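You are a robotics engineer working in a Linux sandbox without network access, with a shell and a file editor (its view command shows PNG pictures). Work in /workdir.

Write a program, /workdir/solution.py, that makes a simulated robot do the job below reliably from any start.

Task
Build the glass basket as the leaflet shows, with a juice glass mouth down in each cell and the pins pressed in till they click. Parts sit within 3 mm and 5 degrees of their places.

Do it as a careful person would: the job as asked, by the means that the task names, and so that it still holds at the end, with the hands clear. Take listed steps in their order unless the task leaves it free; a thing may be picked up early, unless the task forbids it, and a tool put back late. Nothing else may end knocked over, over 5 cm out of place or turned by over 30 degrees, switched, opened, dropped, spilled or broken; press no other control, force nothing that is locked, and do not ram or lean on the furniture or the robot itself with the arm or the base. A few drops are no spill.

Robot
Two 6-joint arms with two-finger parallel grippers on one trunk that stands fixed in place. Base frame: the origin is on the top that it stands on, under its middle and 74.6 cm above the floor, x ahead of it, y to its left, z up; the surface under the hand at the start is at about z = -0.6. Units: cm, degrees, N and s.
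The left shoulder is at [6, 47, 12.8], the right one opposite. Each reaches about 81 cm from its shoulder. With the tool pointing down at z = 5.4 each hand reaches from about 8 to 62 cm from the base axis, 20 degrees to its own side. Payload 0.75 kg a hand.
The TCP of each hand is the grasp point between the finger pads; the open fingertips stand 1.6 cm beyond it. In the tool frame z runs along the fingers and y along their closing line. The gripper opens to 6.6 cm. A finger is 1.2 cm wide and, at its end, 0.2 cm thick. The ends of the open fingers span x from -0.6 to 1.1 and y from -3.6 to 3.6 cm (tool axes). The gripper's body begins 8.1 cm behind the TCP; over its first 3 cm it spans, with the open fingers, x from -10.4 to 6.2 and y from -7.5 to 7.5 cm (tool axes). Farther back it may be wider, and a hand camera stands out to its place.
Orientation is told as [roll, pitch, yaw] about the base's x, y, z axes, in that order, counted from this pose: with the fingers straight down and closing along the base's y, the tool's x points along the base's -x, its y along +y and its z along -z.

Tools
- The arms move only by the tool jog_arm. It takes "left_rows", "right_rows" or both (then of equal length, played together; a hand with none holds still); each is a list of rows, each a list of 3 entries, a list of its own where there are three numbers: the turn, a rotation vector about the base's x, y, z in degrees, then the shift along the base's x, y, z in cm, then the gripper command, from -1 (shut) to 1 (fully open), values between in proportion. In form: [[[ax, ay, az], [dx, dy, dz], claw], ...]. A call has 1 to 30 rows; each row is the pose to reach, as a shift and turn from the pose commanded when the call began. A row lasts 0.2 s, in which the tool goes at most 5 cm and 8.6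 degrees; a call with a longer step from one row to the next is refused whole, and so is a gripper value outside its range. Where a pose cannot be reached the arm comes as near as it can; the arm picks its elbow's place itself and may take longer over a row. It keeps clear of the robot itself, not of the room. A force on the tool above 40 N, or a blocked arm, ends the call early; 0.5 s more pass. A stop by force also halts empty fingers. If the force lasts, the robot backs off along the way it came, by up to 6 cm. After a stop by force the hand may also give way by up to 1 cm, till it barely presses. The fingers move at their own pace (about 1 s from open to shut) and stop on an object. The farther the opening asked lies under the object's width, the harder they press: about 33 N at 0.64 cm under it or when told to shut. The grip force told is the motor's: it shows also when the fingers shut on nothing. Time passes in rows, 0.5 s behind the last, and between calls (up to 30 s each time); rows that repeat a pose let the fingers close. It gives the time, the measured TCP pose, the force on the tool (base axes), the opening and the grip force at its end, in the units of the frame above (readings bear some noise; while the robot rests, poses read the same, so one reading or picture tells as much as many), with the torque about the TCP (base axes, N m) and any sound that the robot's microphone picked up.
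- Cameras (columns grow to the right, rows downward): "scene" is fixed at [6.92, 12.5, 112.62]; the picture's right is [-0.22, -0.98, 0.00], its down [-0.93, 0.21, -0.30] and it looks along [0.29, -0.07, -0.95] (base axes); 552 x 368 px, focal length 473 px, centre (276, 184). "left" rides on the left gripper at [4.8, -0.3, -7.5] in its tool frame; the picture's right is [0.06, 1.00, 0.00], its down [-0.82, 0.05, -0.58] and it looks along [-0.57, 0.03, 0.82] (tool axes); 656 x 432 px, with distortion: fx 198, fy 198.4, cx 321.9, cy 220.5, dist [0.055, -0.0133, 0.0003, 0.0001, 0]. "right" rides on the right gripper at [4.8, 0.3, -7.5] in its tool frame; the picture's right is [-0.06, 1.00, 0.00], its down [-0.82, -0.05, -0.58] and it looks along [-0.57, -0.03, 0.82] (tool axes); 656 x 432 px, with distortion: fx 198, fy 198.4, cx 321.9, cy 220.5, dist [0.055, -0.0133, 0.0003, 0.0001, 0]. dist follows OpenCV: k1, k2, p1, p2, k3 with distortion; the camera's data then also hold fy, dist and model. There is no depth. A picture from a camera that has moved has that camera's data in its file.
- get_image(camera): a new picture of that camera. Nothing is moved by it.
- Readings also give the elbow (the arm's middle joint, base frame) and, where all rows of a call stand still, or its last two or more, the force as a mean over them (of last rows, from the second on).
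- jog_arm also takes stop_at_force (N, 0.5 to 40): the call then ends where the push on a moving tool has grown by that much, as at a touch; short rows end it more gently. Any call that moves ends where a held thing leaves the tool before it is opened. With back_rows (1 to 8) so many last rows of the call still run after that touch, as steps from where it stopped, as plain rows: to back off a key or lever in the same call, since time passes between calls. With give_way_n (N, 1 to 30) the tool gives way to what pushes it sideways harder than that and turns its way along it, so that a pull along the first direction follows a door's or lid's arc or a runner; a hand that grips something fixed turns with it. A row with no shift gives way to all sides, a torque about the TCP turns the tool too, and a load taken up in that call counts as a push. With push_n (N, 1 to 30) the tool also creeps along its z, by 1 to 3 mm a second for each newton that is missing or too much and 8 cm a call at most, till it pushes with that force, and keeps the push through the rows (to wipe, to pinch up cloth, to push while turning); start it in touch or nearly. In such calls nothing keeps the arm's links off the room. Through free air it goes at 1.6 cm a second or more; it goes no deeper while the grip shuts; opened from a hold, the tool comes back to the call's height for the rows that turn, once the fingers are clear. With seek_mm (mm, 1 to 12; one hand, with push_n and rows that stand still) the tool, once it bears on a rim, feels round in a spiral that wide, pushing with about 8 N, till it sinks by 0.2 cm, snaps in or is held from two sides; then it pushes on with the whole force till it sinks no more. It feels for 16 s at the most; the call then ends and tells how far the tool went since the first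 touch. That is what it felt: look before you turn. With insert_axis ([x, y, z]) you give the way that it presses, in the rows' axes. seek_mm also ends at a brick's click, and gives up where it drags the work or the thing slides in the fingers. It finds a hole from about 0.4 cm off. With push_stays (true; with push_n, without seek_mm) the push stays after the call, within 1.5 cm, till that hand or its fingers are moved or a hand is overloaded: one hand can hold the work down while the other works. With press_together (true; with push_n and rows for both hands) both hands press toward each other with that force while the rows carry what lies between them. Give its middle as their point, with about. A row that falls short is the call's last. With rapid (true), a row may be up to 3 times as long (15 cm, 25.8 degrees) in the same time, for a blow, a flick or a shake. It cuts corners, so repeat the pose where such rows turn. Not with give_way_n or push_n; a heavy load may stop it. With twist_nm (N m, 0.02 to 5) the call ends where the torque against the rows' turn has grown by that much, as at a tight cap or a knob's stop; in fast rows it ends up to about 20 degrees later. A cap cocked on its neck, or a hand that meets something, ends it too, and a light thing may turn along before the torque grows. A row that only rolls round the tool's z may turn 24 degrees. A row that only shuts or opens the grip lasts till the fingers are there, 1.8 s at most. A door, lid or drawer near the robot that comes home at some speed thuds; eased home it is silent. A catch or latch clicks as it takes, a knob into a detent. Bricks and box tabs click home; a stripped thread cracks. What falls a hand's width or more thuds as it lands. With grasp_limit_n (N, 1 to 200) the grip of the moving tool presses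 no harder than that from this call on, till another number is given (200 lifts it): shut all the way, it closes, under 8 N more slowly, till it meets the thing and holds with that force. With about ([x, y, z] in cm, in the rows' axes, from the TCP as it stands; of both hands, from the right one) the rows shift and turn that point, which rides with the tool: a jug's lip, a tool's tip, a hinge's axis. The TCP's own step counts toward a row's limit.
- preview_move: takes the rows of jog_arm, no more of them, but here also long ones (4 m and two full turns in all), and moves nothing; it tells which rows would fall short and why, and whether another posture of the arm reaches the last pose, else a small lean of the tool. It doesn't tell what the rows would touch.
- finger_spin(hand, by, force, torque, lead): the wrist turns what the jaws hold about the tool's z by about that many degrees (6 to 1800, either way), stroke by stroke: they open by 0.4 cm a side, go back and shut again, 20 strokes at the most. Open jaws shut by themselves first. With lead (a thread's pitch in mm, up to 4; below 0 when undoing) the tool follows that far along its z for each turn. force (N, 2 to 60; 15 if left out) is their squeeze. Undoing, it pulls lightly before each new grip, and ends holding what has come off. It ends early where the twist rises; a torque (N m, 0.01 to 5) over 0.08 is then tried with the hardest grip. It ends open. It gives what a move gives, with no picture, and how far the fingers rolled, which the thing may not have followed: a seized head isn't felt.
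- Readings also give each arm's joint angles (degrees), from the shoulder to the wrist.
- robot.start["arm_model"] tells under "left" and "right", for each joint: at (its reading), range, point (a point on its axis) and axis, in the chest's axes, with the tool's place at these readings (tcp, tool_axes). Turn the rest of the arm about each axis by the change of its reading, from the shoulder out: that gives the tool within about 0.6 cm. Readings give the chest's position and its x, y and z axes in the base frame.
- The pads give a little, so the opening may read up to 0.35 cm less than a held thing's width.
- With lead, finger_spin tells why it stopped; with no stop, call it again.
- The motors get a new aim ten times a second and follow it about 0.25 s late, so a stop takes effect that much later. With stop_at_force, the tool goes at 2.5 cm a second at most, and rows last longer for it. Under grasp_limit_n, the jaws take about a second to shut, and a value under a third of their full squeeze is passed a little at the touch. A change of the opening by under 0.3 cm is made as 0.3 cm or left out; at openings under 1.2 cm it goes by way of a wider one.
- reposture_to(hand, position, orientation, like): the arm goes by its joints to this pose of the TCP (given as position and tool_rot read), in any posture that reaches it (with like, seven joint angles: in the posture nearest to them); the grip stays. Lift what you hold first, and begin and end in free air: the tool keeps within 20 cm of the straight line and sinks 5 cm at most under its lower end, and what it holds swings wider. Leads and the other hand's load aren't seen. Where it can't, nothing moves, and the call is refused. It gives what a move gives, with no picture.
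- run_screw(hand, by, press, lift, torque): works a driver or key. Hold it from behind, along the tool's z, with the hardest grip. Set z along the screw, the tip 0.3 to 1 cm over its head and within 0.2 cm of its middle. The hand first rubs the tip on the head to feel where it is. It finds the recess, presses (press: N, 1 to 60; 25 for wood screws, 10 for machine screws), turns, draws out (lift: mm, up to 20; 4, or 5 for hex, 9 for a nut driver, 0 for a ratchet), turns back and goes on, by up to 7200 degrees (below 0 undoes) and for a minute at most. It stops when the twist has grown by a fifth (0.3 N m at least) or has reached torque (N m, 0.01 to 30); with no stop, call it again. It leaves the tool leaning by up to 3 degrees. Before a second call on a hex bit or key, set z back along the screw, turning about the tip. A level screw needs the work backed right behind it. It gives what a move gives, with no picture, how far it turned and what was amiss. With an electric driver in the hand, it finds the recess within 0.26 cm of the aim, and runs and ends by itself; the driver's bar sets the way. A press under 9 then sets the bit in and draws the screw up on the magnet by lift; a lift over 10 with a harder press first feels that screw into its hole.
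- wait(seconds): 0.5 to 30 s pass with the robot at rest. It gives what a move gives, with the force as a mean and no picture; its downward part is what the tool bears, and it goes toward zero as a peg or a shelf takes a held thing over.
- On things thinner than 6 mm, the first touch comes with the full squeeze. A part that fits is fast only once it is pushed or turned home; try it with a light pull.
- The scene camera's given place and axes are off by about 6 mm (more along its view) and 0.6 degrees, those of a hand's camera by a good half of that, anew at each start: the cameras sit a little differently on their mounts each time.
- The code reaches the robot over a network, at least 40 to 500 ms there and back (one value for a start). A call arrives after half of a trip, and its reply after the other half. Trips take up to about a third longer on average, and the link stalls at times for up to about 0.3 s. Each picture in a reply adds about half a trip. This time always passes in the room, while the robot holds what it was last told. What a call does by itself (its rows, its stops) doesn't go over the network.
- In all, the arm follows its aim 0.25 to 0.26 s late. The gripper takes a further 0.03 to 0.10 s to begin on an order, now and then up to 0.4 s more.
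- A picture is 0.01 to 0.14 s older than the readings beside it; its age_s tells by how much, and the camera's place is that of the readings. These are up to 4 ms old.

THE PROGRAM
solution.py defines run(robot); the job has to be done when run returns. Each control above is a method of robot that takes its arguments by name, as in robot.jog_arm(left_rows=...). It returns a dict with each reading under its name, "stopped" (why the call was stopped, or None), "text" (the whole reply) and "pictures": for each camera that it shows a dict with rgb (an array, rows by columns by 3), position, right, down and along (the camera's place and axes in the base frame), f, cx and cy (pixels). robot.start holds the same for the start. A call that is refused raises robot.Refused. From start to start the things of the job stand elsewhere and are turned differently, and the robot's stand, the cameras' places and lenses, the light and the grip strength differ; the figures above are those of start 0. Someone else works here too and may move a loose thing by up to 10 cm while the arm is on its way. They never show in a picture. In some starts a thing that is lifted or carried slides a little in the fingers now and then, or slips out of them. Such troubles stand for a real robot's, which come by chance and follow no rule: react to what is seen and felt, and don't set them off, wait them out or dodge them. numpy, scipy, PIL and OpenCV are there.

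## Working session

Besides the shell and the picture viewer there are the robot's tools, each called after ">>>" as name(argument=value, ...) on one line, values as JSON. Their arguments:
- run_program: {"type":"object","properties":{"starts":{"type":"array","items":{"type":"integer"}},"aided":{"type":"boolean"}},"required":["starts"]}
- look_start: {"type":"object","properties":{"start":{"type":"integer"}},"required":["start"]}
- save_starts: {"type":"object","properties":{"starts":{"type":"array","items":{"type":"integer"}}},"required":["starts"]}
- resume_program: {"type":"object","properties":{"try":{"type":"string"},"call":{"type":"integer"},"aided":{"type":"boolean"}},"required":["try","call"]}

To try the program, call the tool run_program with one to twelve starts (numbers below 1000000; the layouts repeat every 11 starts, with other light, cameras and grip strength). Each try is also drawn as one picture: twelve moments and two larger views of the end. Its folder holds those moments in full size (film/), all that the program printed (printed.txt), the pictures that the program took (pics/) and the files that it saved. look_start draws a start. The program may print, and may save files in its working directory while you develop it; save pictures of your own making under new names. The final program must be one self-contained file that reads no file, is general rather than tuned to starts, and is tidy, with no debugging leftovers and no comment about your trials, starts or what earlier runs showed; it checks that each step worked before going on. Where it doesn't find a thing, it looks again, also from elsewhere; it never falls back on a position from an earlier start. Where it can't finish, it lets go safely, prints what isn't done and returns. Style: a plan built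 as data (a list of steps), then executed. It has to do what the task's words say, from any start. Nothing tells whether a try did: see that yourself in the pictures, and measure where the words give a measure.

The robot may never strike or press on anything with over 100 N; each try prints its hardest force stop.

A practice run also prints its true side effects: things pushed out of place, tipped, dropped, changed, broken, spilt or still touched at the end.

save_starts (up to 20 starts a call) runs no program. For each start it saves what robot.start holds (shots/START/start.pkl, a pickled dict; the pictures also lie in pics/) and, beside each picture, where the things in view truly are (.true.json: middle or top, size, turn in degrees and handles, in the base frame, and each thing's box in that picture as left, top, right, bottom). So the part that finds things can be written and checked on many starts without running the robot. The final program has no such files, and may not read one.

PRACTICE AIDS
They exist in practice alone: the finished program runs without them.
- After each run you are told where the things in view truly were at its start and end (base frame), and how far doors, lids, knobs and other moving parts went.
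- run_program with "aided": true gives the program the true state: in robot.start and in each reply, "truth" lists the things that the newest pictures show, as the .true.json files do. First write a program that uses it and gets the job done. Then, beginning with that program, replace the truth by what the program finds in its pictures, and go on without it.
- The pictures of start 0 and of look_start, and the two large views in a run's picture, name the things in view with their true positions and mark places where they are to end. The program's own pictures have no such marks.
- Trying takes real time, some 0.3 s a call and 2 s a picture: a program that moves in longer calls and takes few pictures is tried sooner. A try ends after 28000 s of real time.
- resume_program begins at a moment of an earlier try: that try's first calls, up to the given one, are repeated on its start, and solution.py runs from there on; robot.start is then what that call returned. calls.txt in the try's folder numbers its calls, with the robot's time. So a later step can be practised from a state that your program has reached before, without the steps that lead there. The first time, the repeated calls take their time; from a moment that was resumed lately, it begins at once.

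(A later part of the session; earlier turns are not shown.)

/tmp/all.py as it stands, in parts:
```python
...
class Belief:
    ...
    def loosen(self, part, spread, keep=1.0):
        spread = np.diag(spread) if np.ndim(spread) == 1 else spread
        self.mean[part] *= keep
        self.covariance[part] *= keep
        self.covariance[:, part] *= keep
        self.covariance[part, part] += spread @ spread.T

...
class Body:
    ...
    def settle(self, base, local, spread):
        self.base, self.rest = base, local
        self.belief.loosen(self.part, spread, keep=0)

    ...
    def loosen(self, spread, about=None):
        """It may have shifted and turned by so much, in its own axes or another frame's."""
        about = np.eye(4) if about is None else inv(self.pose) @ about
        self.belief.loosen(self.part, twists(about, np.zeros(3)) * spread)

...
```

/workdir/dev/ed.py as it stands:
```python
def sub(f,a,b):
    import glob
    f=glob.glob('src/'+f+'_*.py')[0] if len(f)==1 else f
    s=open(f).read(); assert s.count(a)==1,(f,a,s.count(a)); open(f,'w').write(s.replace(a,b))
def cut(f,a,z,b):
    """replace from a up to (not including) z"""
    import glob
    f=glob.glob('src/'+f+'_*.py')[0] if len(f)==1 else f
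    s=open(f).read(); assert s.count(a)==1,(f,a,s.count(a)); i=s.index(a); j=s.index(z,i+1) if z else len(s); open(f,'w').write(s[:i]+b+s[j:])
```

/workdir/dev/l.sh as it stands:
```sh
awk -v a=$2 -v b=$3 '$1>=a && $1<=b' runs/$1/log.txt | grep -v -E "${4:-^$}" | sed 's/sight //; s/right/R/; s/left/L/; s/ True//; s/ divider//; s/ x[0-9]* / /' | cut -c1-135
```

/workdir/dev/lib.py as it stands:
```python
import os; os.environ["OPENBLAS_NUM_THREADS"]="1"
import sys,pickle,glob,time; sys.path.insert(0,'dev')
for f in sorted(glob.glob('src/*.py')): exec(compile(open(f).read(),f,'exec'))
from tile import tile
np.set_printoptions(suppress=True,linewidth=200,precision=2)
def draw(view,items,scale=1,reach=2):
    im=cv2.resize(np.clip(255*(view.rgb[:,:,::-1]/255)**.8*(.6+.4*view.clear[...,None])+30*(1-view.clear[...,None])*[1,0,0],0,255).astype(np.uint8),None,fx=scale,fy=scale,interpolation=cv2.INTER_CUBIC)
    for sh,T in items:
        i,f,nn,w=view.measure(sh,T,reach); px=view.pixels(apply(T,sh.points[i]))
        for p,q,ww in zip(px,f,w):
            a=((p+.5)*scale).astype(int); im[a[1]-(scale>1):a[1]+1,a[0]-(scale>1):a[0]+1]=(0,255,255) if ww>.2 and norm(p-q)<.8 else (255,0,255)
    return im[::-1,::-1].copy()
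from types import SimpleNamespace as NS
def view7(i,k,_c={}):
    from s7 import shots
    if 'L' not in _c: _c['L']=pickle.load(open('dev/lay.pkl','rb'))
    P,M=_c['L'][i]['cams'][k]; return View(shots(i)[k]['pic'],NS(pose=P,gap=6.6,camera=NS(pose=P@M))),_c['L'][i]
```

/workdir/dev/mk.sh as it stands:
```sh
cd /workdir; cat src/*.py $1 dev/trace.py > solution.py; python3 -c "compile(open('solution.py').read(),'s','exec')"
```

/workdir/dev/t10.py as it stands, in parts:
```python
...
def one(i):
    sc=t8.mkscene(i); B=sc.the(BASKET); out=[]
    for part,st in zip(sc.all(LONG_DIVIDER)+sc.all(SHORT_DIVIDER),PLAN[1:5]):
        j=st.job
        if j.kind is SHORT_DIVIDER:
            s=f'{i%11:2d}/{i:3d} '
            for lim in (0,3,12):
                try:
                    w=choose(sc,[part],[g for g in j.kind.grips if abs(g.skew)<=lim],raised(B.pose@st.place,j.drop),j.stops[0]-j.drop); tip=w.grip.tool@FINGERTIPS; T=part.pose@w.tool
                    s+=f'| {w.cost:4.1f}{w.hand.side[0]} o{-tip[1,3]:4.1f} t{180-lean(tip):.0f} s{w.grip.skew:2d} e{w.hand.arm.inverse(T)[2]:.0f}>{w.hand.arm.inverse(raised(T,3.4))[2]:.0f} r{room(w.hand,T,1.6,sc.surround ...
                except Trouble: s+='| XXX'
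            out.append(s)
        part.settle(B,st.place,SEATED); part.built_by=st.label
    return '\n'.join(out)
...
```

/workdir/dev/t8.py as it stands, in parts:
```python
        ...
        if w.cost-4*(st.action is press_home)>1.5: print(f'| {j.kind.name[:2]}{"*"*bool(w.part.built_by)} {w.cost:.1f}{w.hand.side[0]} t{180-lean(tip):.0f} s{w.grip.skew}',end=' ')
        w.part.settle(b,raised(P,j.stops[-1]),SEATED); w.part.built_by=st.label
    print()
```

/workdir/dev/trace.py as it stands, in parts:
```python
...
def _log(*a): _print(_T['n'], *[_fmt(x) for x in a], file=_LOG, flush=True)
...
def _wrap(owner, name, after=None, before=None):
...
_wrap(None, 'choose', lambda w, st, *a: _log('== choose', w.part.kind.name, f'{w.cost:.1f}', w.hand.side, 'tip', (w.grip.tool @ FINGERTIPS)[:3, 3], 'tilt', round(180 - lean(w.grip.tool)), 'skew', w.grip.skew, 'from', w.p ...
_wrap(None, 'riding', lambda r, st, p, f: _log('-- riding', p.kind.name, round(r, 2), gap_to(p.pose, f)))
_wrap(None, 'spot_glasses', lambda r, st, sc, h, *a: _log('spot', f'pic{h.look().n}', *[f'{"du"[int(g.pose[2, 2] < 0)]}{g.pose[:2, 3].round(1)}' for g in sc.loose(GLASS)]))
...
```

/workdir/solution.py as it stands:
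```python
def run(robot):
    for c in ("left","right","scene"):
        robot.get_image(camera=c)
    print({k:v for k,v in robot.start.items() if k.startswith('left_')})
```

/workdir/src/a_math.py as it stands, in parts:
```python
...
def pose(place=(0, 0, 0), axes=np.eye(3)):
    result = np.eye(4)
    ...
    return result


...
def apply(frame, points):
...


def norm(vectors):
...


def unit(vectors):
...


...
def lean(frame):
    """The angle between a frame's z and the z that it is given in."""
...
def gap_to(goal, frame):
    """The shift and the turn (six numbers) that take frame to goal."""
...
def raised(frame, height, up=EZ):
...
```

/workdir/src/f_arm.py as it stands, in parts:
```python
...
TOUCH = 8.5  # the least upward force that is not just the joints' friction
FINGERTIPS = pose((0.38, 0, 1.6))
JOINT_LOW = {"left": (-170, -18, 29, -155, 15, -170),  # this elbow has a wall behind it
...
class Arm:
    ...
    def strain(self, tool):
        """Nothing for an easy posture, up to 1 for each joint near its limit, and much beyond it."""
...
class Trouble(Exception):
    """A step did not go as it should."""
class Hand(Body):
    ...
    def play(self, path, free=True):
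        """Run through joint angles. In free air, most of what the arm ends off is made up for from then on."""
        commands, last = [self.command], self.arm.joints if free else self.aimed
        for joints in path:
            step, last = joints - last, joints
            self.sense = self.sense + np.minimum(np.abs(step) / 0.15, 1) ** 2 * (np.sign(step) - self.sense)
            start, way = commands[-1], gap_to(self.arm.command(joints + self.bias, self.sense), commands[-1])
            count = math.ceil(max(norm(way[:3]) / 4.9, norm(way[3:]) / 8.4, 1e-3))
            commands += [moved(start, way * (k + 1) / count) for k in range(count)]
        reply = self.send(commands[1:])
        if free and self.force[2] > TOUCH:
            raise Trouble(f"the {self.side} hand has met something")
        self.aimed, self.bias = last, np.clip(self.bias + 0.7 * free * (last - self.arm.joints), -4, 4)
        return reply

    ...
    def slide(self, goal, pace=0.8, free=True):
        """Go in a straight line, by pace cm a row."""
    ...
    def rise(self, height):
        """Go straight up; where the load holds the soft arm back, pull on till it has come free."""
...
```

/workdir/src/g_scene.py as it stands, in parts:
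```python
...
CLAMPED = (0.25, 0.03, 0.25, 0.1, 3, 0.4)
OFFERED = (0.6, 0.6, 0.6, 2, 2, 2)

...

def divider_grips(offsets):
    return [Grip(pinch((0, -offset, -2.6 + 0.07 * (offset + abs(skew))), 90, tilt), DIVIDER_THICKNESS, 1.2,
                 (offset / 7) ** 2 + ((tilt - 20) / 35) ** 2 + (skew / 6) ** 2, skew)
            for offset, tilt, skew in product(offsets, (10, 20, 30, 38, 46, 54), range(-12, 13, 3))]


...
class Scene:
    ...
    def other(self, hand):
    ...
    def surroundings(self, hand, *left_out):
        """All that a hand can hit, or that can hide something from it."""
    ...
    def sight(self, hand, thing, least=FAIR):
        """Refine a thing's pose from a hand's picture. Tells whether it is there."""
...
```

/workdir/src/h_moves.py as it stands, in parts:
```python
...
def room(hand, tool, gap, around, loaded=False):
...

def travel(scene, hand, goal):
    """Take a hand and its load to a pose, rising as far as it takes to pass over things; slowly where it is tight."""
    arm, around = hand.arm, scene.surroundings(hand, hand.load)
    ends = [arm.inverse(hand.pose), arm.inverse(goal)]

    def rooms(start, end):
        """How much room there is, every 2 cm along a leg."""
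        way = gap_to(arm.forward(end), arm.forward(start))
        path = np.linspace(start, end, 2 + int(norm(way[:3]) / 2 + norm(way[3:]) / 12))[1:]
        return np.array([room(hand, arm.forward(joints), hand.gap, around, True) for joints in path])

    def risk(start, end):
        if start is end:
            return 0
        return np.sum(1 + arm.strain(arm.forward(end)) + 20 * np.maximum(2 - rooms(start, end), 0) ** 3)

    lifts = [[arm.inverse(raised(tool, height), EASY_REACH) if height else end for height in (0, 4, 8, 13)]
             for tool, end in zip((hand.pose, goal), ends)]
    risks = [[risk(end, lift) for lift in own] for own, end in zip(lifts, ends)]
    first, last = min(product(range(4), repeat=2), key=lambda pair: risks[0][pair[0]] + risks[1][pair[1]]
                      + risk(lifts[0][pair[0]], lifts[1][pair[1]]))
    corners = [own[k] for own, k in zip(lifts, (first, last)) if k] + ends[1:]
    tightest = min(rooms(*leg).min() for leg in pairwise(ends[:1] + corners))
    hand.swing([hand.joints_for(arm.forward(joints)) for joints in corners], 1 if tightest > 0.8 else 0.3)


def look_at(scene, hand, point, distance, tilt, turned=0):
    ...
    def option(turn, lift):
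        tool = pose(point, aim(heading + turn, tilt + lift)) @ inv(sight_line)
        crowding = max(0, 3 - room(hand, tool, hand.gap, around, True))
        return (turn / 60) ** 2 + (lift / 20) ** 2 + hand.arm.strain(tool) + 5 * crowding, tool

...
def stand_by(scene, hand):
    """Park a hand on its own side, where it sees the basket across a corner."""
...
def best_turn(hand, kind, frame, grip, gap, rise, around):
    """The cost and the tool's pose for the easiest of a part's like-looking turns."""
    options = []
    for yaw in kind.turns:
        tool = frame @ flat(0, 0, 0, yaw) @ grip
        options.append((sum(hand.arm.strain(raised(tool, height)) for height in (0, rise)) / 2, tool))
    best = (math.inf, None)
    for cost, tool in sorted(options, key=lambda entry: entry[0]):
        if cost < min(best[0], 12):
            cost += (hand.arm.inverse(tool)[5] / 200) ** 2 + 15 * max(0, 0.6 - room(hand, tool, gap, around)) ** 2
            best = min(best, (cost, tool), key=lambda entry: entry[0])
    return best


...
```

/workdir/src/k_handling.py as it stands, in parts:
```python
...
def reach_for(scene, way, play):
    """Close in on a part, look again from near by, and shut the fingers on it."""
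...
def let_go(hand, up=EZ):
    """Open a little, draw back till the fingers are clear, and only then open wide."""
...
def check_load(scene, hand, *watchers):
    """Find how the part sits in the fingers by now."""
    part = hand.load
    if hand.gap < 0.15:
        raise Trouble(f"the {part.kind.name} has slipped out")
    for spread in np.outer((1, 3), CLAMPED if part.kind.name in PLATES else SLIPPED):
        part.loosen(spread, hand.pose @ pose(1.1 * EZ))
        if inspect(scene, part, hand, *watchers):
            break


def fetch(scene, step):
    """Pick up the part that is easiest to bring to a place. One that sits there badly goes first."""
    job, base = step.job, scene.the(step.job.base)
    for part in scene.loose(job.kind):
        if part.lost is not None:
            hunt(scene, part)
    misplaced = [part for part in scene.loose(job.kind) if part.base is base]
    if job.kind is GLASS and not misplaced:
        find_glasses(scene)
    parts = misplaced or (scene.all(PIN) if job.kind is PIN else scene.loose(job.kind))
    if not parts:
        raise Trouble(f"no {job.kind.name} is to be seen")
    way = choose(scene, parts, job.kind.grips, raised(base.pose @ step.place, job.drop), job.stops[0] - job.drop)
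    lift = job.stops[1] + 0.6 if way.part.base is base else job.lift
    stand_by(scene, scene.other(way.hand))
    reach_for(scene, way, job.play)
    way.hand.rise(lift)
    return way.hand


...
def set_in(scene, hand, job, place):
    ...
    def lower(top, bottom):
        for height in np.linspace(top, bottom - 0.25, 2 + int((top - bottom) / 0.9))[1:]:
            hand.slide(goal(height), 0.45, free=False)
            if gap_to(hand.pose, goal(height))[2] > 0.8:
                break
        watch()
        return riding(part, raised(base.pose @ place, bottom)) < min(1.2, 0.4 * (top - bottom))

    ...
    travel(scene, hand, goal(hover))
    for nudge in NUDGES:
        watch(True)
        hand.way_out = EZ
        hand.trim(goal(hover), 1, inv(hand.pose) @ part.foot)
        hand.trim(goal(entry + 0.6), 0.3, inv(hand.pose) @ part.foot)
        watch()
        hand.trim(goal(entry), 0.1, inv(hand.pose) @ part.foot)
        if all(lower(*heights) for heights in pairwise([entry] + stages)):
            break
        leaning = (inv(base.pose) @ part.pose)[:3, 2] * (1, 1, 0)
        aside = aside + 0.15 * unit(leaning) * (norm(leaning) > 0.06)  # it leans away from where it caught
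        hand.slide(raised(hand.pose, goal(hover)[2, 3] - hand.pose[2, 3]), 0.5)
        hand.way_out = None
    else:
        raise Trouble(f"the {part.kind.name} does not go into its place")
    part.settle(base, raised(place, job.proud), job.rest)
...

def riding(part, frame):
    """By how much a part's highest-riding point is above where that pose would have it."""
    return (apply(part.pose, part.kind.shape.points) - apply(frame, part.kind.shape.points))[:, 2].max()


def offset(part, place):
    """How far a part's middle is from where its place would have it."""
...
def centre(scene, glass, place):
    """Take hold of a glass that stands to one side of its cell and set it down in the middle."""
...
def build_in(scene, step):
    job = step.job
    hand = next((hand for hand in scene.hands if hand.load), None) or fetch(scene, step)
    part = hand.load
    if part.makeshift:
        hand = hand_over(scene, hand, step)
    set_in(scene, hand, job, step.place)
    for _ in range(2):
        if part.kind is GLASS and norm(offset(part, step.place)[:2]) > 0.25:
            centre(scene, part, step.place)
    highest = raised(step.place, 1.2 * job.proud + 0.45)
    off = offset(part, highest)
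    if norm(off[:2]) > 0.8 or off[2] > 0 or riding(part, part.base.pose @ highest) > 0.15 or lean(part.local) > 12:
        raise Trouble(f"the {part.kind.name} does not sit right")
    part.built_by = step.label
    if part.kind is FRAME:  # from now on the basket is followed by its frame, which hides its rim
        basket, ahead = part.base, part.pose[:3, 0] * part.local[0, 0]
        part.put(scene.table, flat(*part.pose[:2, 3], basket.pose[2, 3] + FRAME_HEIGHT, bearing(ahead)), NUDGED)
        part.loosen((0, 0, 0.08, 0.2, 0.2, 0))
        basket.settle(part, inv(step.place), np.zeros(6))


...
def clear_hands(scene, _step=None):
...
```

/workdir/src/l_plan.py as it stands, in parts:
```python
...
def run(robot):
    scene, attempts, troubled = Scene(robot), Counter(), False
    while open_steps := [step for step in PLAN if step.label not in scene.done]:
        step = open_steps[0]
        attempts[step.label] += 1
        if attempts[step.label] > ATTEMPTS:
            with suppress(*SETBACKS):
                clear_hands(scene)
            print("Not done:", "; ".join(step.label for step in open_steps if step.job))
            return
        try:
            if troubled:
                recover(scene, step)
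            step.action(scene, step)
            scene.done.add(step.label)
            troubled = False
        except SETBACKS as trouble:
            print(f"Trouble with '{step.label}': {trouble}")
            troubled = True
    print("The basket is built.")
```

```bash
cd /workdir && sh dev/l.sh 029_start46 728 760 'pic|riding' | head -45; echo; sh dev/l.sh 029_start46 800 812 'pic|riding' | head -20;  echo; sh dev/l.sh 029_start46 58 125 'basket' | head -90
```

```text
728 slide R [21.9 -11.2 18.3] off [.07 -0 -.43 -.36 .27 .05] F [-.3 .7 2.7] gap 0.0
729 slide R [21.9 -11.2 18.3] off [-.05 -0 .07 .05 -.04 .05] F [-.3 -.7 -3.8] gap 0.0
730 slide R [21.9 -11.2 17.5] off [-.01 -.07 .24 .14 -.31 -.01] F [1.3 2.2 2.1] gap 0.0
731 slide R [21.9 -11.2 17] off [-.01 -.05 .12 -.05 -.23 -.05] F [1.6 1.2 5.4] gap 0.0
732 slide R [21.9 -11.2 16.5] off [0 -.02 .33 .13 -.32 -.08] F [-.4 .6 7.7] gap 0.0
733 slide R [21.9 -11.2 16] off [.02 .04 .52 .58 -.54 -.12] F [.3 .7 9] gap 0.0
734 slide R [21.9 -11.2 15.5] off [.08 .14 .88 1.17 -.71 -.16] F [-.1 1.2 15.8] gap 0.0
735 slide R [21.9 -11.2 15] off [.09 .19 1.15 1.71 -.97 -.21] F [-.2 .1 18.6] gap 0.0
736 slide R [21.9 -11.2 14.5] off [.11 .15 1.35 1.8 -1.01 -.14] F [-.6 -2.3 21.4] gap 0.0
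737 slide R [21.9 -11.2 14] off [.1 .14 1.59 1.7 -.98 -.35] F [-2 -4.9 22.8] gap 0.0
738 slide R [21.9 -11.2 13.8] off [.05 .09 1.38 1.75 -1.12 -.1] F [-.8 -2 21.8] gap 0.0
739 slide R [21.9 -11.2 13.3] off [.08 .07 1.59 1.84 -.94 -.21] F [-2.8 -6.8 23.4] gap 0.0
740 slide R [21.9 -11.2 13] off [.08 .07 1.84 2.15 -.98 -.22] F [-2 -4.7 31.3] gap 0.0
741 slide R [21.9 -11.2 12.8] off [.08 .06 2.1 2.25 -1.25 -.24] F [-4.1 -9.2 31] gap 0.0
742 !! stopped in row 11 (R hand): the force on the tool passed its limit at 41 N (the readings are from after the stop); the commanded
742 ?? TROUBLE stopped in row 11 (R hand): the force on the tool passed its limit at 41 N (the readings are from after the stop); the c
742 >> Trouble with 'press home the front R pin': stopped in row 11 (right hand): the force on the tool passed its limit at 41 N (the r
743 grip R 0.9 0.81 0.3 moved [-0 -.01 -0 -.05 -.09 -.01]
744 slide R [22 -11.1 19.4] off [.34 .32 -.02 .98 -.51 -.03] F [.4 -.3 -3.7] gap 0.81
745 grip R 6.6 6.6 0.1 moved [0 .04 .08 -0 0 .01]
746 travel R [17.3 -17.4 30.6] off [-.06 .11 -.06 .24 .46 .07] q [68 -30 111 2 61 -5]
747 travel R [29.5 -6.48 33.7] off [.36 .25 -.03 -.46 -.57 -.49] q [64 13 54 -10 92 18]
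749 travel R [17.3 -17.4 30.6] off [-.3 -.31 -.13 .52 .44 .01] q [69 -32 112 2 61 -5]
749 == choose pin 4.0 R tip [0 0 0] tilt 0 skew 0 from [21.7 -11.5 15.9]
750 travel R [21.8 -11.1 21.5] off [.1 -.1 .02 -.04 -.12 -.38] q [67 6 85 -2 88 1]
753 grip R 0 0.0 20.0 moved [0 0 0 0 0 0]
754 slide R [21.9 -11.2 16.4] off [.04 -.18 .05 .08 -.21 -.08] F [.9 1.3 4.9] gap 0.0
755 slide R [21.9 -11.2 16.4] off [-.03 -.02 -.08 -.29 .19 .04] F [-1.8 -6.7 -1.8] gap 0.0
756 slide R [21.9 -11.2 15.6] off [-.01 .06 .08 -.02 .05 -.02] F [.5 1.3 2.3] gap 0.0
757 slide R [21.9 -11.2 15.1] off [.01 .08 .08 .06 0 -.06] F [.6 1 3.2] gap 0.0
758 slide R [21.9 -11.2 14.6] off [.03 .09 .16 .06 -0 .01] F [.3 1.3 9.1] gap 0.0
759 slide R [21.9 -11.2 14.1] off [.03 .12 .67 .61 -.26 -.02] F [-.3 .1 16.5] gap 0.0
760 slide R [21.9 -11.2 13.6] off [.02 .14 1.18 1.37 -.52 -.15] F [-.8 -2.1 21.4] gap 0.0

800 slide L [26.2 12.1 16.5] off [-.01 -.13 .44 -.55 -.38 -.31] F [-.6 1.1 4.3] gap 0.0
801 slide L [26.2 12.1 16] off [-.02 -.14 .49 -.63 -.43 -.36] F [0 -.3 9] gap 0.0
802 slide L [26.2 12.1 15.5] off [.02 -.24 .83 -1.27 -.71 -.52] F [-.4 .4 13.3] gap 0.0
803 slide L [26.2 12.1 15] off [.04 -.34 1.11 -1.62 -.93 -.36] F [-1.2 1.5 16.6] gap 0.0
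804 slide L [26.2 12.1 14.5] off [.02 -.35 1.25 -1.67 -.84 -.49] F [-.5 -.2 18.1] gap 0.0
805 slide L [26.2 12.1 14] off [.01 -.31 1.27 -1.82 -.8 -.45] F [-1 .3 18.5] gap 0.0
806 slide L [26.2 12.1 13.5] off [.02 -.28 1.38 -1.83 -.8 -.28] F [-.2 2.4 19.9] gap 0.0
807 slide L [26.2 12.1 13] off [.01 -.27 1.84 -2.41 -1.16 -.64] F [.1 2.5 32.8] gap 0.0
808 slide L [26.2 12.1 12.8] off [0 -.27 2.1 -2.67 -1.33 -.36] F [-2.3 6.4 28.9] gap 0.0
809 !! stopped in row 11 (L hand): the force on the tool passed its limit at 41 N (the readings are from after the stop); the commanded
809 ?? TROUBLE stopped in row 11 (L hand): the force on the tool passed its limit at 41 N (the readings are from after the stop); the c
809 >> Trouble with 'press home the front L pin': stopped in row 11 (left hand): the force on the tool passed its limit at 41 N (the re
810 grip L 1.89 1.86 0.0 moved [.01 .01 0 0 0 -0]
811 slide L [26.1 11.9 19] off [.23 -.48 1.03 -1.61 -2.12 -.79] F [-.2 -.8 -3.5] gap 1.86
812 grip L 6.6 6.57 0.1 moved [.02 .01 .07 -.19 .12 .09]

58 slide R [53.5 -5.88 8.43] off [-.09 .11 -.01 -.09 -.01 .4] F [.7 1.3 -4.4] gap 0.3
59 travel R [30.1 -3.48 13.4] off [.02 .13 .05 -.42 -.14 .07] q [58 12 97 15 44 -33]
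61 L pic60 long 0.86 n165 [-.01 .06 .02 .05 .23 -.1] at [30.4 -1.67 14.3]
62 slide R [30.1 -3.55 12] off [.05 .02 .16 .01 .18 .05] F [.3 1.7 3.3] gap 0.3
64 L pic63 long 0.83 n165 [-.06 -.09 -.05 -.1 .24 .13] at [30.4 -1.92 13]
65 slide R [30.2 -3.46 11.4] off [-.06 .12 .01 -.13 .24 -.01] F [0 .6 .9] gap 0.3
66 slide R [30.2 -3.46 11.4] off [.04 -.06 -.16 .01 -.22 .01] F [3.1 6.2 -2.1] gap 0.3
67 slide R [30.2 -3.46 11.4] off [-.01 -.04 .08 .16 .12 -.18] F [0 -.4 -4.1] gap 0.3
68 slide R [30.2 -3.46 10.4] off [.15 .08 .23 .09 -.24 -.23] F [.2 -1.2 5.5] gap 0.3
69 slide R [30.2 -3.46 9.39] off [.12 .06 .36 .3 -.11 -.49] F [-.2 -.9 4.8] gap 0.3
71 L pic70 long 0.77 n163 [-.09 -.27 .02 3.81 -.34 .05] at [30.4 -2.05 10.6]
71 -- riding long 0.93 [-.06 -.44 .12 4.07 -.46 -.4]
72 slide R [30.3 -3.39 13.5] off [.02 .06 -.12 -.28 -.14 .48] F [.1 0 -4.4] gap 0.3
74 L pic73 long 0.90 n163 [.01 0 -.03 -.29 -.1 .23] at [30.4 -1.98 14.2]
75 slide R [30.3 -3.04 12.1] off [.09 -.06 .02 .14 .14 -.18] F [-4.1 -6.5 -1.4] gap 0.3
77 L pic76 long 0.87 n166 [-.03 -.03 -.03 .02 .02 .01] at [30.5 -1.73 12.9]
78 slide R [30.3 -3.03 11.6] off [.12 -0 .1 .08 -.02 -.01] F [1.1 .8 2.4] gap 0.3
79 slide R [30.3 -3.03 11.6] off [-.1 .05 -.07 -.06 -.18 .08] F [1.2 1.6 2.3] gap 0.3
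80 slide R [30.3 -3.03 11.6] off [-.08 -.03 -.13 -.22 .12 -.07] F [-2.7 -5.2 -1.9] gap 0.3
81 slide R [30.3 -3.03 11.6] off [-.01 .01 .08 -.19 .21 .09] F [-3.9 -4.6 -2.6] gap 0.3
82 slide R [30.3 -3.03 10.5] off [.04 0 .15 .54 -.19 -.15] F [.2 -.1 3.5] gap 0.3
83 slide R [30.3 -3.03 9.52] off [.14 .03 .33 .82 -.25 -.41] F [-1 -.3 5] gap 0.3
85 L pic84 long 0.80 n164 [-.1 -.26 -.03 2.53 -.34 .34] at [30.4 -1.92 10.5]
85 -- riding long 0.75 [-.16 -.55 .09 3.32 -.55 -.02]
86 slide R [30.4 -3.01 13.6] off [.08 .02 .04 .2 -.14 -.08] F [-.4 .3 -4.2] gap 0.3
88 L pic87 long 0.90 n161 [.09 .15 .09 .43 -.12 -.3] at [30.6 -1.76 14.5]
89 slide R [30.5 -2.94 12.2] off [-.17 .02 -.02 .13 .05 .01] F [-4.3 -6.5 -2.3] gap 0.3
91 L pic90 long 0.88 n163 [-.04 -.05 -.05 -.13 .11 .12] at [30.4 -1.66 12.8]
92 slide R [30.5 -2.89 11.6] off [.08 .09 .14 .23 -.19 .22] F [.1 1.5 3.1] gap 0.3
93 slide R [30.5 -2.89 11.6] off [.01 -.03 -.04 .05 .02 0] F [.7 1.8 2] gap 0.3
94 slide R [30.5 -2.89 10.6] off [.07 .01 .07 .24 .07 -.43] F [1.3 .2 3.5] gap 0.3
95 slide R [30.5 -2.89 9.57] off [.11 .05 .2 .34 .13 -.64] F [.3 -2.2 5.4] gap 0.3
97 L pic96 long 0.81 n159 [-.08 -.33 .05 3.62 -.64 .09] at [30.6 -1.94 10.5]
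97 -- riding long 0.8 [-.03 -.66 0 3.97 -.48 -.63]
98 slide R [30.6 -2.85 13.6] off [.07 -.01 -.06 .09 -.13 -.17] F [.6 .2 -4.7] gap 0.3
100 L pic99 long 0.89 n160 [.11 .21 .13 .85 -.2 -.36] at [30.8 -1.75 14.4]
101 slide R [30.7 -2.62 12.1] off [-.15 .03 -.06 .01 .27 -.08] F [-3 -5.8 -2.4] gap 0.3
103 L pic102 long 0.88 n161 [-.02 .01 -.03 -.24 -.02 .16] at [30.6 -1.38 12.8]
104 slide R [30.7 -2.63 11.6] off [.03 .01 .07 -.01 -.12 -.09] F [.6 .2 2.9] gap 0.3
105 slide R [30.7 -2.63 10.5] off [.03 .07 .24 .1 -.05 -.11] F [.7 .6 4.9] gap 0.3
106 slide R [30.7 -2.63 9.51] off [.2 .24 1.25 1.04 -.49 -.27] F [0 -2 16.9] gap 0.3
108 L pic107 long 0.83 n159 [-.06 -.03 -.1 -.81 .38 .21] at [30.9 -1.22 11.4]
108 -- riding long 0.98 [.15 -.13 .93 .25 -.12 .08]
109 slide R [30.9 -2.37 13.6] off [-.03 -.06 .04 -0 -.05 -.16] F [.5 .6 -4.7] gap 0.3
111 L pic110 long 0.90 n160 [.01 -.04 -.01 .18 -.02 -.02] at [30.9 -1.33 14.3]
112 slide R [30.5 -2.51 12.2] off [.05 .03 .01 -.17 -.02 .06] F [.7 1 3.1] gap 0.3
114 L pic113 long 0.89 n162 [-.01 .01 -0 -.19 .02 .01] at [30.5 -1.37 12.9]
115 slide R [30.5 -2.53 11.6] off [-.08 .07 .06 -.02 .24 .08] F [.6 1 2.4] gap 0.3
116 slide R [30.5 -2.53 11.6] off [0 -.05 -.21 -.18 -.12 .12] F [2.6 3.2 1.3] gap 0.3
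117 slide R [30.5 -2.53 11.6] off [-.08 .12 .13 .08 .23 .07] F [1.1 1.5 -1.4] gap 0.3
118 slide R [30.5 -2.53 11.6] off [-.04 .01 -.21 .16 .11 .01] F [4.4 7 .2] gap 0.3
119 slide R [30.5 -2.53 10.6] off [.08 .04 .12 .04 .03 -.07] F [.2 .9 2.6] gap 0.3
120 slide R [30.5 -2.54 9.59] off [.11 -.03 .32 .19 -.2 -.2] F [-.2 -.3 4.9] gap 0.3
122 L pic121 long 0.86 n152 [-.09 -.24 -.02 2.05 -.36 .49] at [30.5 -1.67 10.5]
122 -- riding long 0.5 [-.26 -.64 .05 2.23 -.58 .28]
123 slide R [30.6 -2.23 9.06] off [-0 -.12 .04 -.17 -.18 .37] F [-3.6 -7.4 -1.7] gap 0.3
124 slide R [30.6 -2.23 8.23] off [.04 -.04 .21 .07 -.53 .31] F [.9 1 2.3] gap 0.3
125 slide R [30.6 -2.23 7.41] off [.05 -.04 .19 .06 -.54 .26] F [1.1 .1 2.9] gap 0.3
```

```bash
cd /workdir && cat > /tmp/e3.py <<'EOF'
import sys; sys.path.insert(0,'dev')
from ed import *
sub('g','''def divider_grips(offsets):
    return''','''def divider_grips(offsets):
    """Fingers that lean across a plate make it bind in its clips, which matters most where they hold it off centre."""
    return''')
sub('g','+ (skew / 6) ** 2, skew)','+ (skew / 6) ** 2 * (1 + abs(offset) / 3), skew)')
sub('g','OFFERED = ','SWUNG = (0.2, 0.03, 0.2, 0.1, 8, 0.4)\nOFFERED = ')
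sub('f','FINGERTIPS = pose((0.38, 0, 1.6))','FINGERTIPS, PADS = pose((0.38, 0, 1.6)), pose(1.1 * EZ)')
sub('k','hand.pose @ pose(1.1 * EZ)','hand.pose @ PADS')
sub('f','''        if free and self.force[2] > TOUCH:
''','''        if free and self.force[2] > TOUCH:
            self.way_out = EZ if self.way_out is None else self.way_out
''')
sub('k','''def fetch(scene, step):''','''def draw_from_clips(scene, hand, height):
    """Lift a divider till all of it is seen to be free. Where its far end binds and stays down, pull on aslant."""
    part, start = hand.load, hand.pose
    seat, around = part.pose, scene.surroundings(None, part)
    back = seat[:3, 1] * -np.sign(seat[:3, 1] @ start[:3, 2])
    hand.rise(height)
    for _ in range(4):
        part.loosen(SWUNG, hand.pose @ PADS)
        if scene.sight(scene.other(hand), part) and heights(part, seat).min() > height - 0.6:
            return
        goals = [raised(hand.pose, 2, unit(EZ + slant * back)) for slant in (1.2, 0.6, 0)]
        hand.slide(min(goals, key=lambda goal: hand.arm.strain(goal) + crowding(hand, goal, hand.gap, around)), free=False)
    if heights(part, seat).min() < height - 0.6:
        hand.slide(start, 0.45, free=False)
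        part.settle(*part.home, NUDGED)
        let_go(hand)
        raise Trouble(f"the {part.kind.name} does not come free")


def fetch(scene, step):''')
sub('k','''    lift = job.stops[1] + 0.6 if way.part.base is base else job.lift
    stand_by(scene, scene.other(way.hand))
    reach_for(scene, way, job.play)
    way.hand.rise(lift)
''','''    source = way.part.base
    stand_by(scene, scene.other(way.hand))
    reach_for(scene, way, job.play)
    if job.kind.name in PLATES and source is scene.the(RACK):
        draw_from_clips(scene, way.hand, job.lift)
    else:
        way.hand.rise(job.stops[1] + 0.6 if source is base else job.lift)
''')
sub('k','''def riding(part, frame):
    """By how much a part's highest-riding point is above where that pose would have it."""
    return (apply(part.pose, part.kind.shape.points) - apply(frame, part.kind.shape.points))[:, 2].max()
''','''def heights(part, frame):
    """By how much each point of a part is above where that pose would have it."""
    return (apply(part.pose, part.kind.shape.points) - apply(frame, part.kind.shape.points))[:, 2]
''')
sub('k','riding(part, raised(base.pose @ place, bottom)) <','heights(part, raised(base.pose @ place, bottom)).max() <')
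sub('k','''    off = offset(part, highest)
    if norm(off[:2]) > 0.8 or off[2] > 0 or riding(part, part.base.pose @ highest) > 0.15 or lean(part.local) > 12:''',
'''    off, riding = offset(part, highest), heights(part, part.base.pose @ highest).max()
    if norm(off[:2]) > 0.8 or off[2] > 0 or riding > 0.15 or lean(part.local) > 12:''')
sub('k','all(lower(*heights) for heights in pairwise','all(lower(*stage) for stage in pairwise')
sub('h','''def travel(scene''','''def crowding(hand, tool, gap, around):
    """What it costs that the hand comes close to things."""
    return 15 * max(0, 0.6 - room(hand, tool, gap, around)) ** 2


def travel(scene''')
sub('h','+ 15 * max(0, 0.6 - room(hand, tool, gap, around)) ** 2\n            best','+ crowding(hand, tool, gap, around)\n            best')
sub('h','''        crowding = max(0, 3 - room(hand, tool, hand.gap, around, True))
        return (turn / 60) ** 2 + (lift / 20) ** 2 + hand.arm.strain(tool) + 5 * crowding, tool''','''        too_close = max(0, 3 - room(hand, tool, hand.gap, around, True))
        return (turn / 60) ** 2 + (lift / 20) ** 2 + hand.arm.strain(tool) + 5 * too_close, tool''')
sub('l','''            with suppress(*SETBACKS):
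                clear_hands(scene)
''','''            for _ in range(ATTEMPTS):
                with suppress(*SETBACKS):
                    clear_hands(scene)
                    break
''')
EOF
python3 /tmp/e3.py
python3 - <<'EOF'
s=open('/workdir/dev/trace.py').read()
s=s.replace("""_wrap(None, 'riding', lambda r, st, p, f: _log('-- riding', p.kind.name, round(r, 2), gap_to(p.pose, f)))""",
"""_wrap(None, 'heights', lambda r, st, p, f: _log('-- lifted', p.kind.name, round(r.min(), 2), round(r.max(), 2)) if sys._getframe(2).f_code.co_name == 'draw_from_clips' else _log('-- riding', p.kind.name, round(r.max(), 2), gap_to(p.pose, f)))""")
open('/workdir/dev/trace.py','w').write(s)
EOF
echo 'PLAN = PLAN[:5] + PLAN[-1:]' > dev/div.py; sh dev/mk.sh dev/div.py; sed -i 's/for lim in (0,3,12)/for lim in (12,)/' dev/t10.py; python3 dev/t10.py | paste - - | awk 'NR%2==1'; sed -i 's/raised(P,j.stops\[-1\])/raised(P,j.proud)/' dev/t8.py;  python3 dev/t8.py 0 0
```

```text
 0/ 33 |  1.7r o 7.0 t30 s 0 e42>37 r0.6	 0/ 33 |  3.0r o 7.0 t38 s-3 e39>33 r0.7
 1/ 34 |  1.3l o 1.2 t30 s 3 e45>40 r0.5	 1/ 34 |  1.6l o-0.6 t46 s 3 e45>41 r1.8
 2/ 35 |  1.4r o 7.0 t30 s 0 e57>53 r0.6	 2/ 35 |  1.7r o 7.0 t30 s 0 e42>37 r0.7
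 3/ 36 |  1.2l o 1.2 t20 s 3 e38>32 r0.6	 3/ 36 |  1.6l o-0.6 t38 s 3 e37>32 r0.6
 4/ 37 |  0.3l o-0.6 t20 s 0 e60>57 r0.6	 4/ 37 |  0.3l o 1.2 t20 s 0 e54>50 r2.3
 4/125 |  0.3l o-0.6 t20 s 0 e60>57 r0.6	 4/125 |  0.3l o 1.2 t20 s 0 e54>50 r2.3
 5/ 49 |  1.5r o 7.0 t30 s 0 e47>43 r0.6	 5/ 49 |  2.2l o 7.0 t38 s 0 e38>33 r0.7
 6/ 50 |  1.6l o 1.2 t30 s 3 e39>34 r0.5	 6/ 50 |  2.6l o 1.2 t38 s 6 e39>34 r0.7
 7/ 51 |  3.1l o 7.0 t38 s 3 e37>32 r0.6	 7/ 51 |  1.8r o 7.0 t38 s 0 e48>44 r0.7
 8/ 52 |  0.3l o 1.2 t20 s 0 e49>45 r0.6	 8/ 52 |  0.6l o-0.6 t30 s 0 e43>38 r1.7
 9/ 53 |  2.4l o 4.7 t30 s 3 e41>36 r0.4	 9/ 53 |  1.9r o 7.0 t38 s 0 e44>39 r0.7
10/ 54 |  1.4l o 1.2 t30 s 3 e41>36 r0.5	10/ 54 |  3.8l o-0.6 t38 s 9 e38>33 r0.6
0 | lo 1.7l t30 s0 | sh 1.7r t30 s0 | sh 2.9r t38 s-3 
1 | sh 1.6l t46 s3 | pi 2.3r t67 s0 
2 | lo 2.0l t30 s3 | lo 4.8r t30 s-3 | sh 1.7r t30 s0 
3 | sh 1.7l t38 s3 
4 | sh 1.9l t30 s3 | sh 4.1l t46 s9 | pi 2.6r t67 s0 
5 | sh 1.5r t30 s0 | sh 2.2l t38 s0 
6 | sh 1.6l t30 s3 | sh 2.6l t38 s6 
7 | lo 1.9l t30 s3 | sh 5.9l t46 s9 | sh 1.8r t38 s0 
8 
9 | sh 2.4l t30 s3 | sh 2.0r t38 s0 | pi 1.8r t60 s0 
10 | sh 3.9l t38 s9 
11 
```

```bash
cd /workdir && cat > dev/div2.py <<'EOF'
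PLAN = PLAN[:5] + PLAN[-1:]
SHORT_DIVIDER.grips[:] = [g._replace(cost=g.cost / 8 if abs(g.skew) >= 9 and abs((g.tool @ FINGERTIPS)[1, 3]) > 4 else g.cost + 7) for g in SHORT_DIVIDER.grips]
EOF
sh dev/mk.sh dev/div2.py; cat > dev/lf.sh <<'EOF'
for d in runs/$1*; do echo "== $d"; awk '/== choose/{print $1,$4,$6,$7,$10,"t"$13,"s"$15} /-- lifted/{print "    " p " => " $6,$7; p=""} /sight.*divider/{ if(p~/False/) print "    " p; p=$1" "$7" "$8" "$9" "$10" "$11" "$12" "$13" "$14" "$15" "$16} /\?\?/{print}' $d/log.txt | cut -c1-120; done
EOF
```

```text
(no output)
```

>>> run_program(starts=[53,51,43,44])

```text
start 53: the program ran to its end; ended at 424 s after 259 calls; force stops 0; side effects: none; picture: runs/031_start53/film.png
truly, at the start (base frame, cm): 
truly, at the end (base frame, cm): 
built 6 / 6 troubles 3 207 the short divider does not come free

start 51: the program ran to its end; ended at 478 s after 238 calls; force stops 0; side effects: none; picture: runs/031_start51/film.png
truly, at the start (base frame, cm): 
truly, at the end (base frame, cm): 
built 3 / 6 troubles 5 228 the basket is not to be seen

start 43: the program ran to its end; ended at 466 s after 241 calls; force stops 0; side effects: none; picture: runs/031_start43/film.png
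truly, at the start (base frame, cm): 
truly, at the end (base frame, cm): 
built 6 / 6 troubles 3 189 the short divider does not come free

start 44: the program ran to its end; ended at 1178 s after 830 calls; force stops 0; side effects: gr short is still touched; gr pin is still touched; picture: runs/031_start44/film.png
truly, at the start (base frame, cm): 
truly, at the end (base frame, cm): 
built 3 / 6 troubles 10 830 the right hand has met something
```

```bash
cd /workdir && sh dev/lf.sh 031 | head -150
```

```text
== runs/031_start43
16 long 0.2 left -1.2 t20 s0
    28 True 0.71 n232 x8 [-.01 .15 .12 -.36 .02 -.13] => 3.5 3.6
52 long 0.9 left -1.2 t30 s3
    60 True 0.77 n220 x8 [.01 -.12 .08 .04 -.07 -.28] => 3.22 3.4
85 short 1.1 left -4.7 t20 s9
    94 True 0.82 n213 x8 [.25 -.36 -1.57 17.4 .84 2.48] => -0.01 6.17
    96 True 0.86 n202 x1 [.03 .02 -.02 -.45 -.01 -.08] => 0.15 6.35
    98 True 0.80 n205 x8 [.04 -.01 -.01 .14 .04 .09] => 0.06 6.53
    100 True 0.79 n198 x8 [.01 -.03 -.07 .81 -.3 -.26] => 0.88 7.58
     => 2.7 9.36
105 ?? TROUBLE the short divider does not come free
112 short 1.3 left -7 t10 s9
115 ?? TROUBLE the short divider is not where it was
130 short 1.2 right -4.7 t30 s-9
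    115 False 0.30 n191 x8 [.09 .04 -0 .27 -4.45 -3.15]
168 short 4.1 right -7 t38 s-12
    178 True 0.61 n183 x8 [.08 -.16 -.76 -7.06 -.54 -.88] => 1.47 3.99
    180 True 0.66 n185 x8 [.02 .27 .23 2.01 .08 .08] => 2.58 4.55
    182 True 0.69 n186 x8 [.05 -.08 -.3 -2.11 -.26 -.34] => 2.52 5.36
    184 True 0.70 n185 x8 [-.01 -.07 -.17 -1.66 -.38 .12] => 2.23 5.88
     => 2.48 6.36
189 ?? TROUBLE the short divider does not come free
196 short 2.2 right -7 t38 s-9
    208 True 0.68 n187 x8 [.16 -.1 -1.61 -13.3 -.76 -1.41] => 1.24 5.97
    210 True 0.66 n181 x8 [-.03 .16 .25 2.15 -.18 .3] => 1.9 6.11
    212 True 0.72 n171 x8 [-.06 -.17 -.14 -1.25 -.63 .39] => 2.23 7.04
    214 True 0.73 n151 x8 [.01 .01 -.05 .17 -.08 -.03] => 3.34 8.08
== runs/031_start44
16 long 0.8 left -1.2 t30 s3
    26 True 0.76 n208 x8 [-.01 .02 -.04 -.47 -.17 -.52] => 3.29 3.39
50 long 1.7 left -5.6 t30 s0
    61 True 0.79 n237 x8 [-.01 .56 -.02 -.18 .04 -.04] => 3.23 3.34
86 short 1.1 right -4.7 t30 s-9
    103 True 0.62 n164 x8 [.11 .38 -.79 -14.6 -.18 -1.48] => 1.01 6.32
    105 True 0.65 n165 x8 [-.01 .06 -0 -1 -.22 .14] => 1.0 6.81
    107 True 0.69 n166 x8 [0 .09 -.03 -1.33 -.22 -.02] => 0.87 7.32
    109 True 0.69 n160 x8 [0 .12 .16 -.36 -.25 .03] => 1.17 7.85
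     => 2.46 9.13
114 ?? TROUBLE the short divider does not come free
131 short 1.1 right -4.7 t30 s-9
    143 False 0.23 n173 x8 [-.06 .02 .56 7.55 -.28 .97]
    145 True 0.53 n166 x8 [.27 2.05 -.54 -22.6 .1 -1.53] => 0.43 8.69
    147 True 0.67 n185 x8 [.01 .04 -.4 -5.83 -.32 .02] => 0.24 10.45
    149 True 0.63 n178 x8 [-.02 .2 .68 5.96 -.28 .35] => 3.08 11.16
317 ?? TROUBLE the short divider does not go into its place
502 ?? TROUBLE the short divider does not go into its place
648 ?? TROUBLE the basket is not where it was
808 ?? TROUBLE the short divider does not go into its place
814 ?? TROUBLE the right hand has met something
818 ?? TROUBLE the right hand has met something
822 ?? TROUBLE the right hand has met something
826 ?? TROUBLE the right hand has met something
830 ?? TROUBLE the right hand has met something
== runs/031_start51
16 long 0.9 left -1.2 t30 s3
    25 True 0.81 n196 x1 [-.05 -.22 .31 -.35 -.35 -.87] => 3.46 3.65
49 long 2.0 left -5.6 t30 s3
    57 True 0.88 n218 x1 [-.03 -.12 .09 -.05 -.05 -.25] => 3.37 3.39
83 short 1.5 left -4.7 t38 s9
    95 True 0.88 n191 x8 [.16 -.33 -1.61 17.4 -2.57 2.02] => 0.16 6.43
    97 True 0.89 n197 x1 [.04 -.02 0 -.45 .2 -0] => 0.12 6.41
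    99 True 0.85 n202 x1 [.02 -.01 .04 -.12 -.07 .04] => 0.12 6.56
    101 True 0.86 n203 x1 [-.01 -.03 -.04 .16 -.51 -.23] => 0.87 7.52
     => 2.01 8.74
106 ?? TROUBLE the short divider does not come free
113 short 1.3 left -4.7 t38 s9
    126 True 0.79 n205 x8 [.23 1.35 -.7 15.6 -1.48 1.9] => 0.68 6.22
    128 True 0.82 n201 x1 [.01 -.01 .01 -.35 -.02 -.25] => 0.81 6.46
    130 True 0.85 n195 x1 [0 .02 0 .24 -.61 -.63] => 2.08 7.95
    132 True 0.87 n181 x1 [.01 -0 -0 -.71 -.46 -.53] => 3.52 9.2
158 ?? TROUBLE the short divider does not sit right
166 short 0.9 left -4.7 t10 s-9
199 ?? TROUBLE the basket is not where it was
213 ?? TROUBLE the basket is not to be seen
228 ?? TROUBLE the basket is not to be seen
== runs/031_start53
20 long 0.3 left -1.2 t20 s0
    34 True 0.77 n207 x8 [-.02 -.1 -.02 -.55 -.1 -.65] => 3.25 3.59
58 long 1.0 left -1.2 t30 s3
    68 True 0.77 n204 x8 [-.03 -.17 .1 -.19 .02 -.25] => 3.68 3.75
93 short 1.1 left -4.7 t30 s9
    105 True 0.82 n185 x8 [.19 -.11 -1.59 17.7 -2.28 2.07] => 0.2 6.5
    107 True 0.90 n182 x1 [.03 -0 .06 -.91 .25 .01] => 0.33 6.45
    109 True 0.87 n186 x1 [.03 -.03 -.09 .58 -.09 .12] => 0.31 6.62
    111 True 0.84 n181 x1 [.02 .04 -.05 .82 -.39 -.19] => 1.19 7.75
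     => 2.22 8.8
116 ?? TROUBLE the short divider does not come free
123 short 1.3 left -4.7 t20 s9
    132 True 0.73 n181 x8 [.23 1.26 -.68 13.8 -1.63 1.83] => 0.5 5.37
    134 True 0.86 n162 x1 [.01 .02 .05 -.76 .18 -.19] => 0.76 5.56
    136 True 0.87 n159 x1 [.01 -.01 0 .06 .03 .03] => 0.83 5.84
    138 True 0.88 n163 x1 [.02 -.05 .01 .04 -.12 .02] => 1.63 6.65
     => 2.7 7.77
143 ?? TROUBLE the short divider does not come free
150 short 1.0 left -4.7 t10 s9
    160 True 0.86 n181 x1 [.01 -.1 -.09 -.31 -.12 -.42] => 3.32 3.37
184 short 1.6 right -7 t38 s-9
    196 True 0.82 n186 x1 [.22 .29 -1.43 -13.9 1.19 -1.48] => 0.98 6.07
    198 True 0.85 n182 x1 [.05 .05 -.05 .21 .15 .02] => 1.09 6.29
    200 True 0.85 n186 x1 [.01 -.03 -.04 -.43 -.02 .11] => 0.93 6.54
    202 True 0.81 n190 x1 [.02 -.15 -.29 -2.42 .19 .11] => 1.29 7.81
     => 2.35 9.0
207 ?? TROUBLE the short divider does not come free
224 short 1.6 right -7 t38 s-9
    232 True 0.83 n188 x1 [.07 .2 -1.07 -1.31 -.31 .37] => 2.2 2.62
    234 True 0.86 n195 x1 [-.02 .06 .01 1.43 -.27 .44] => 3.56 3.64
```

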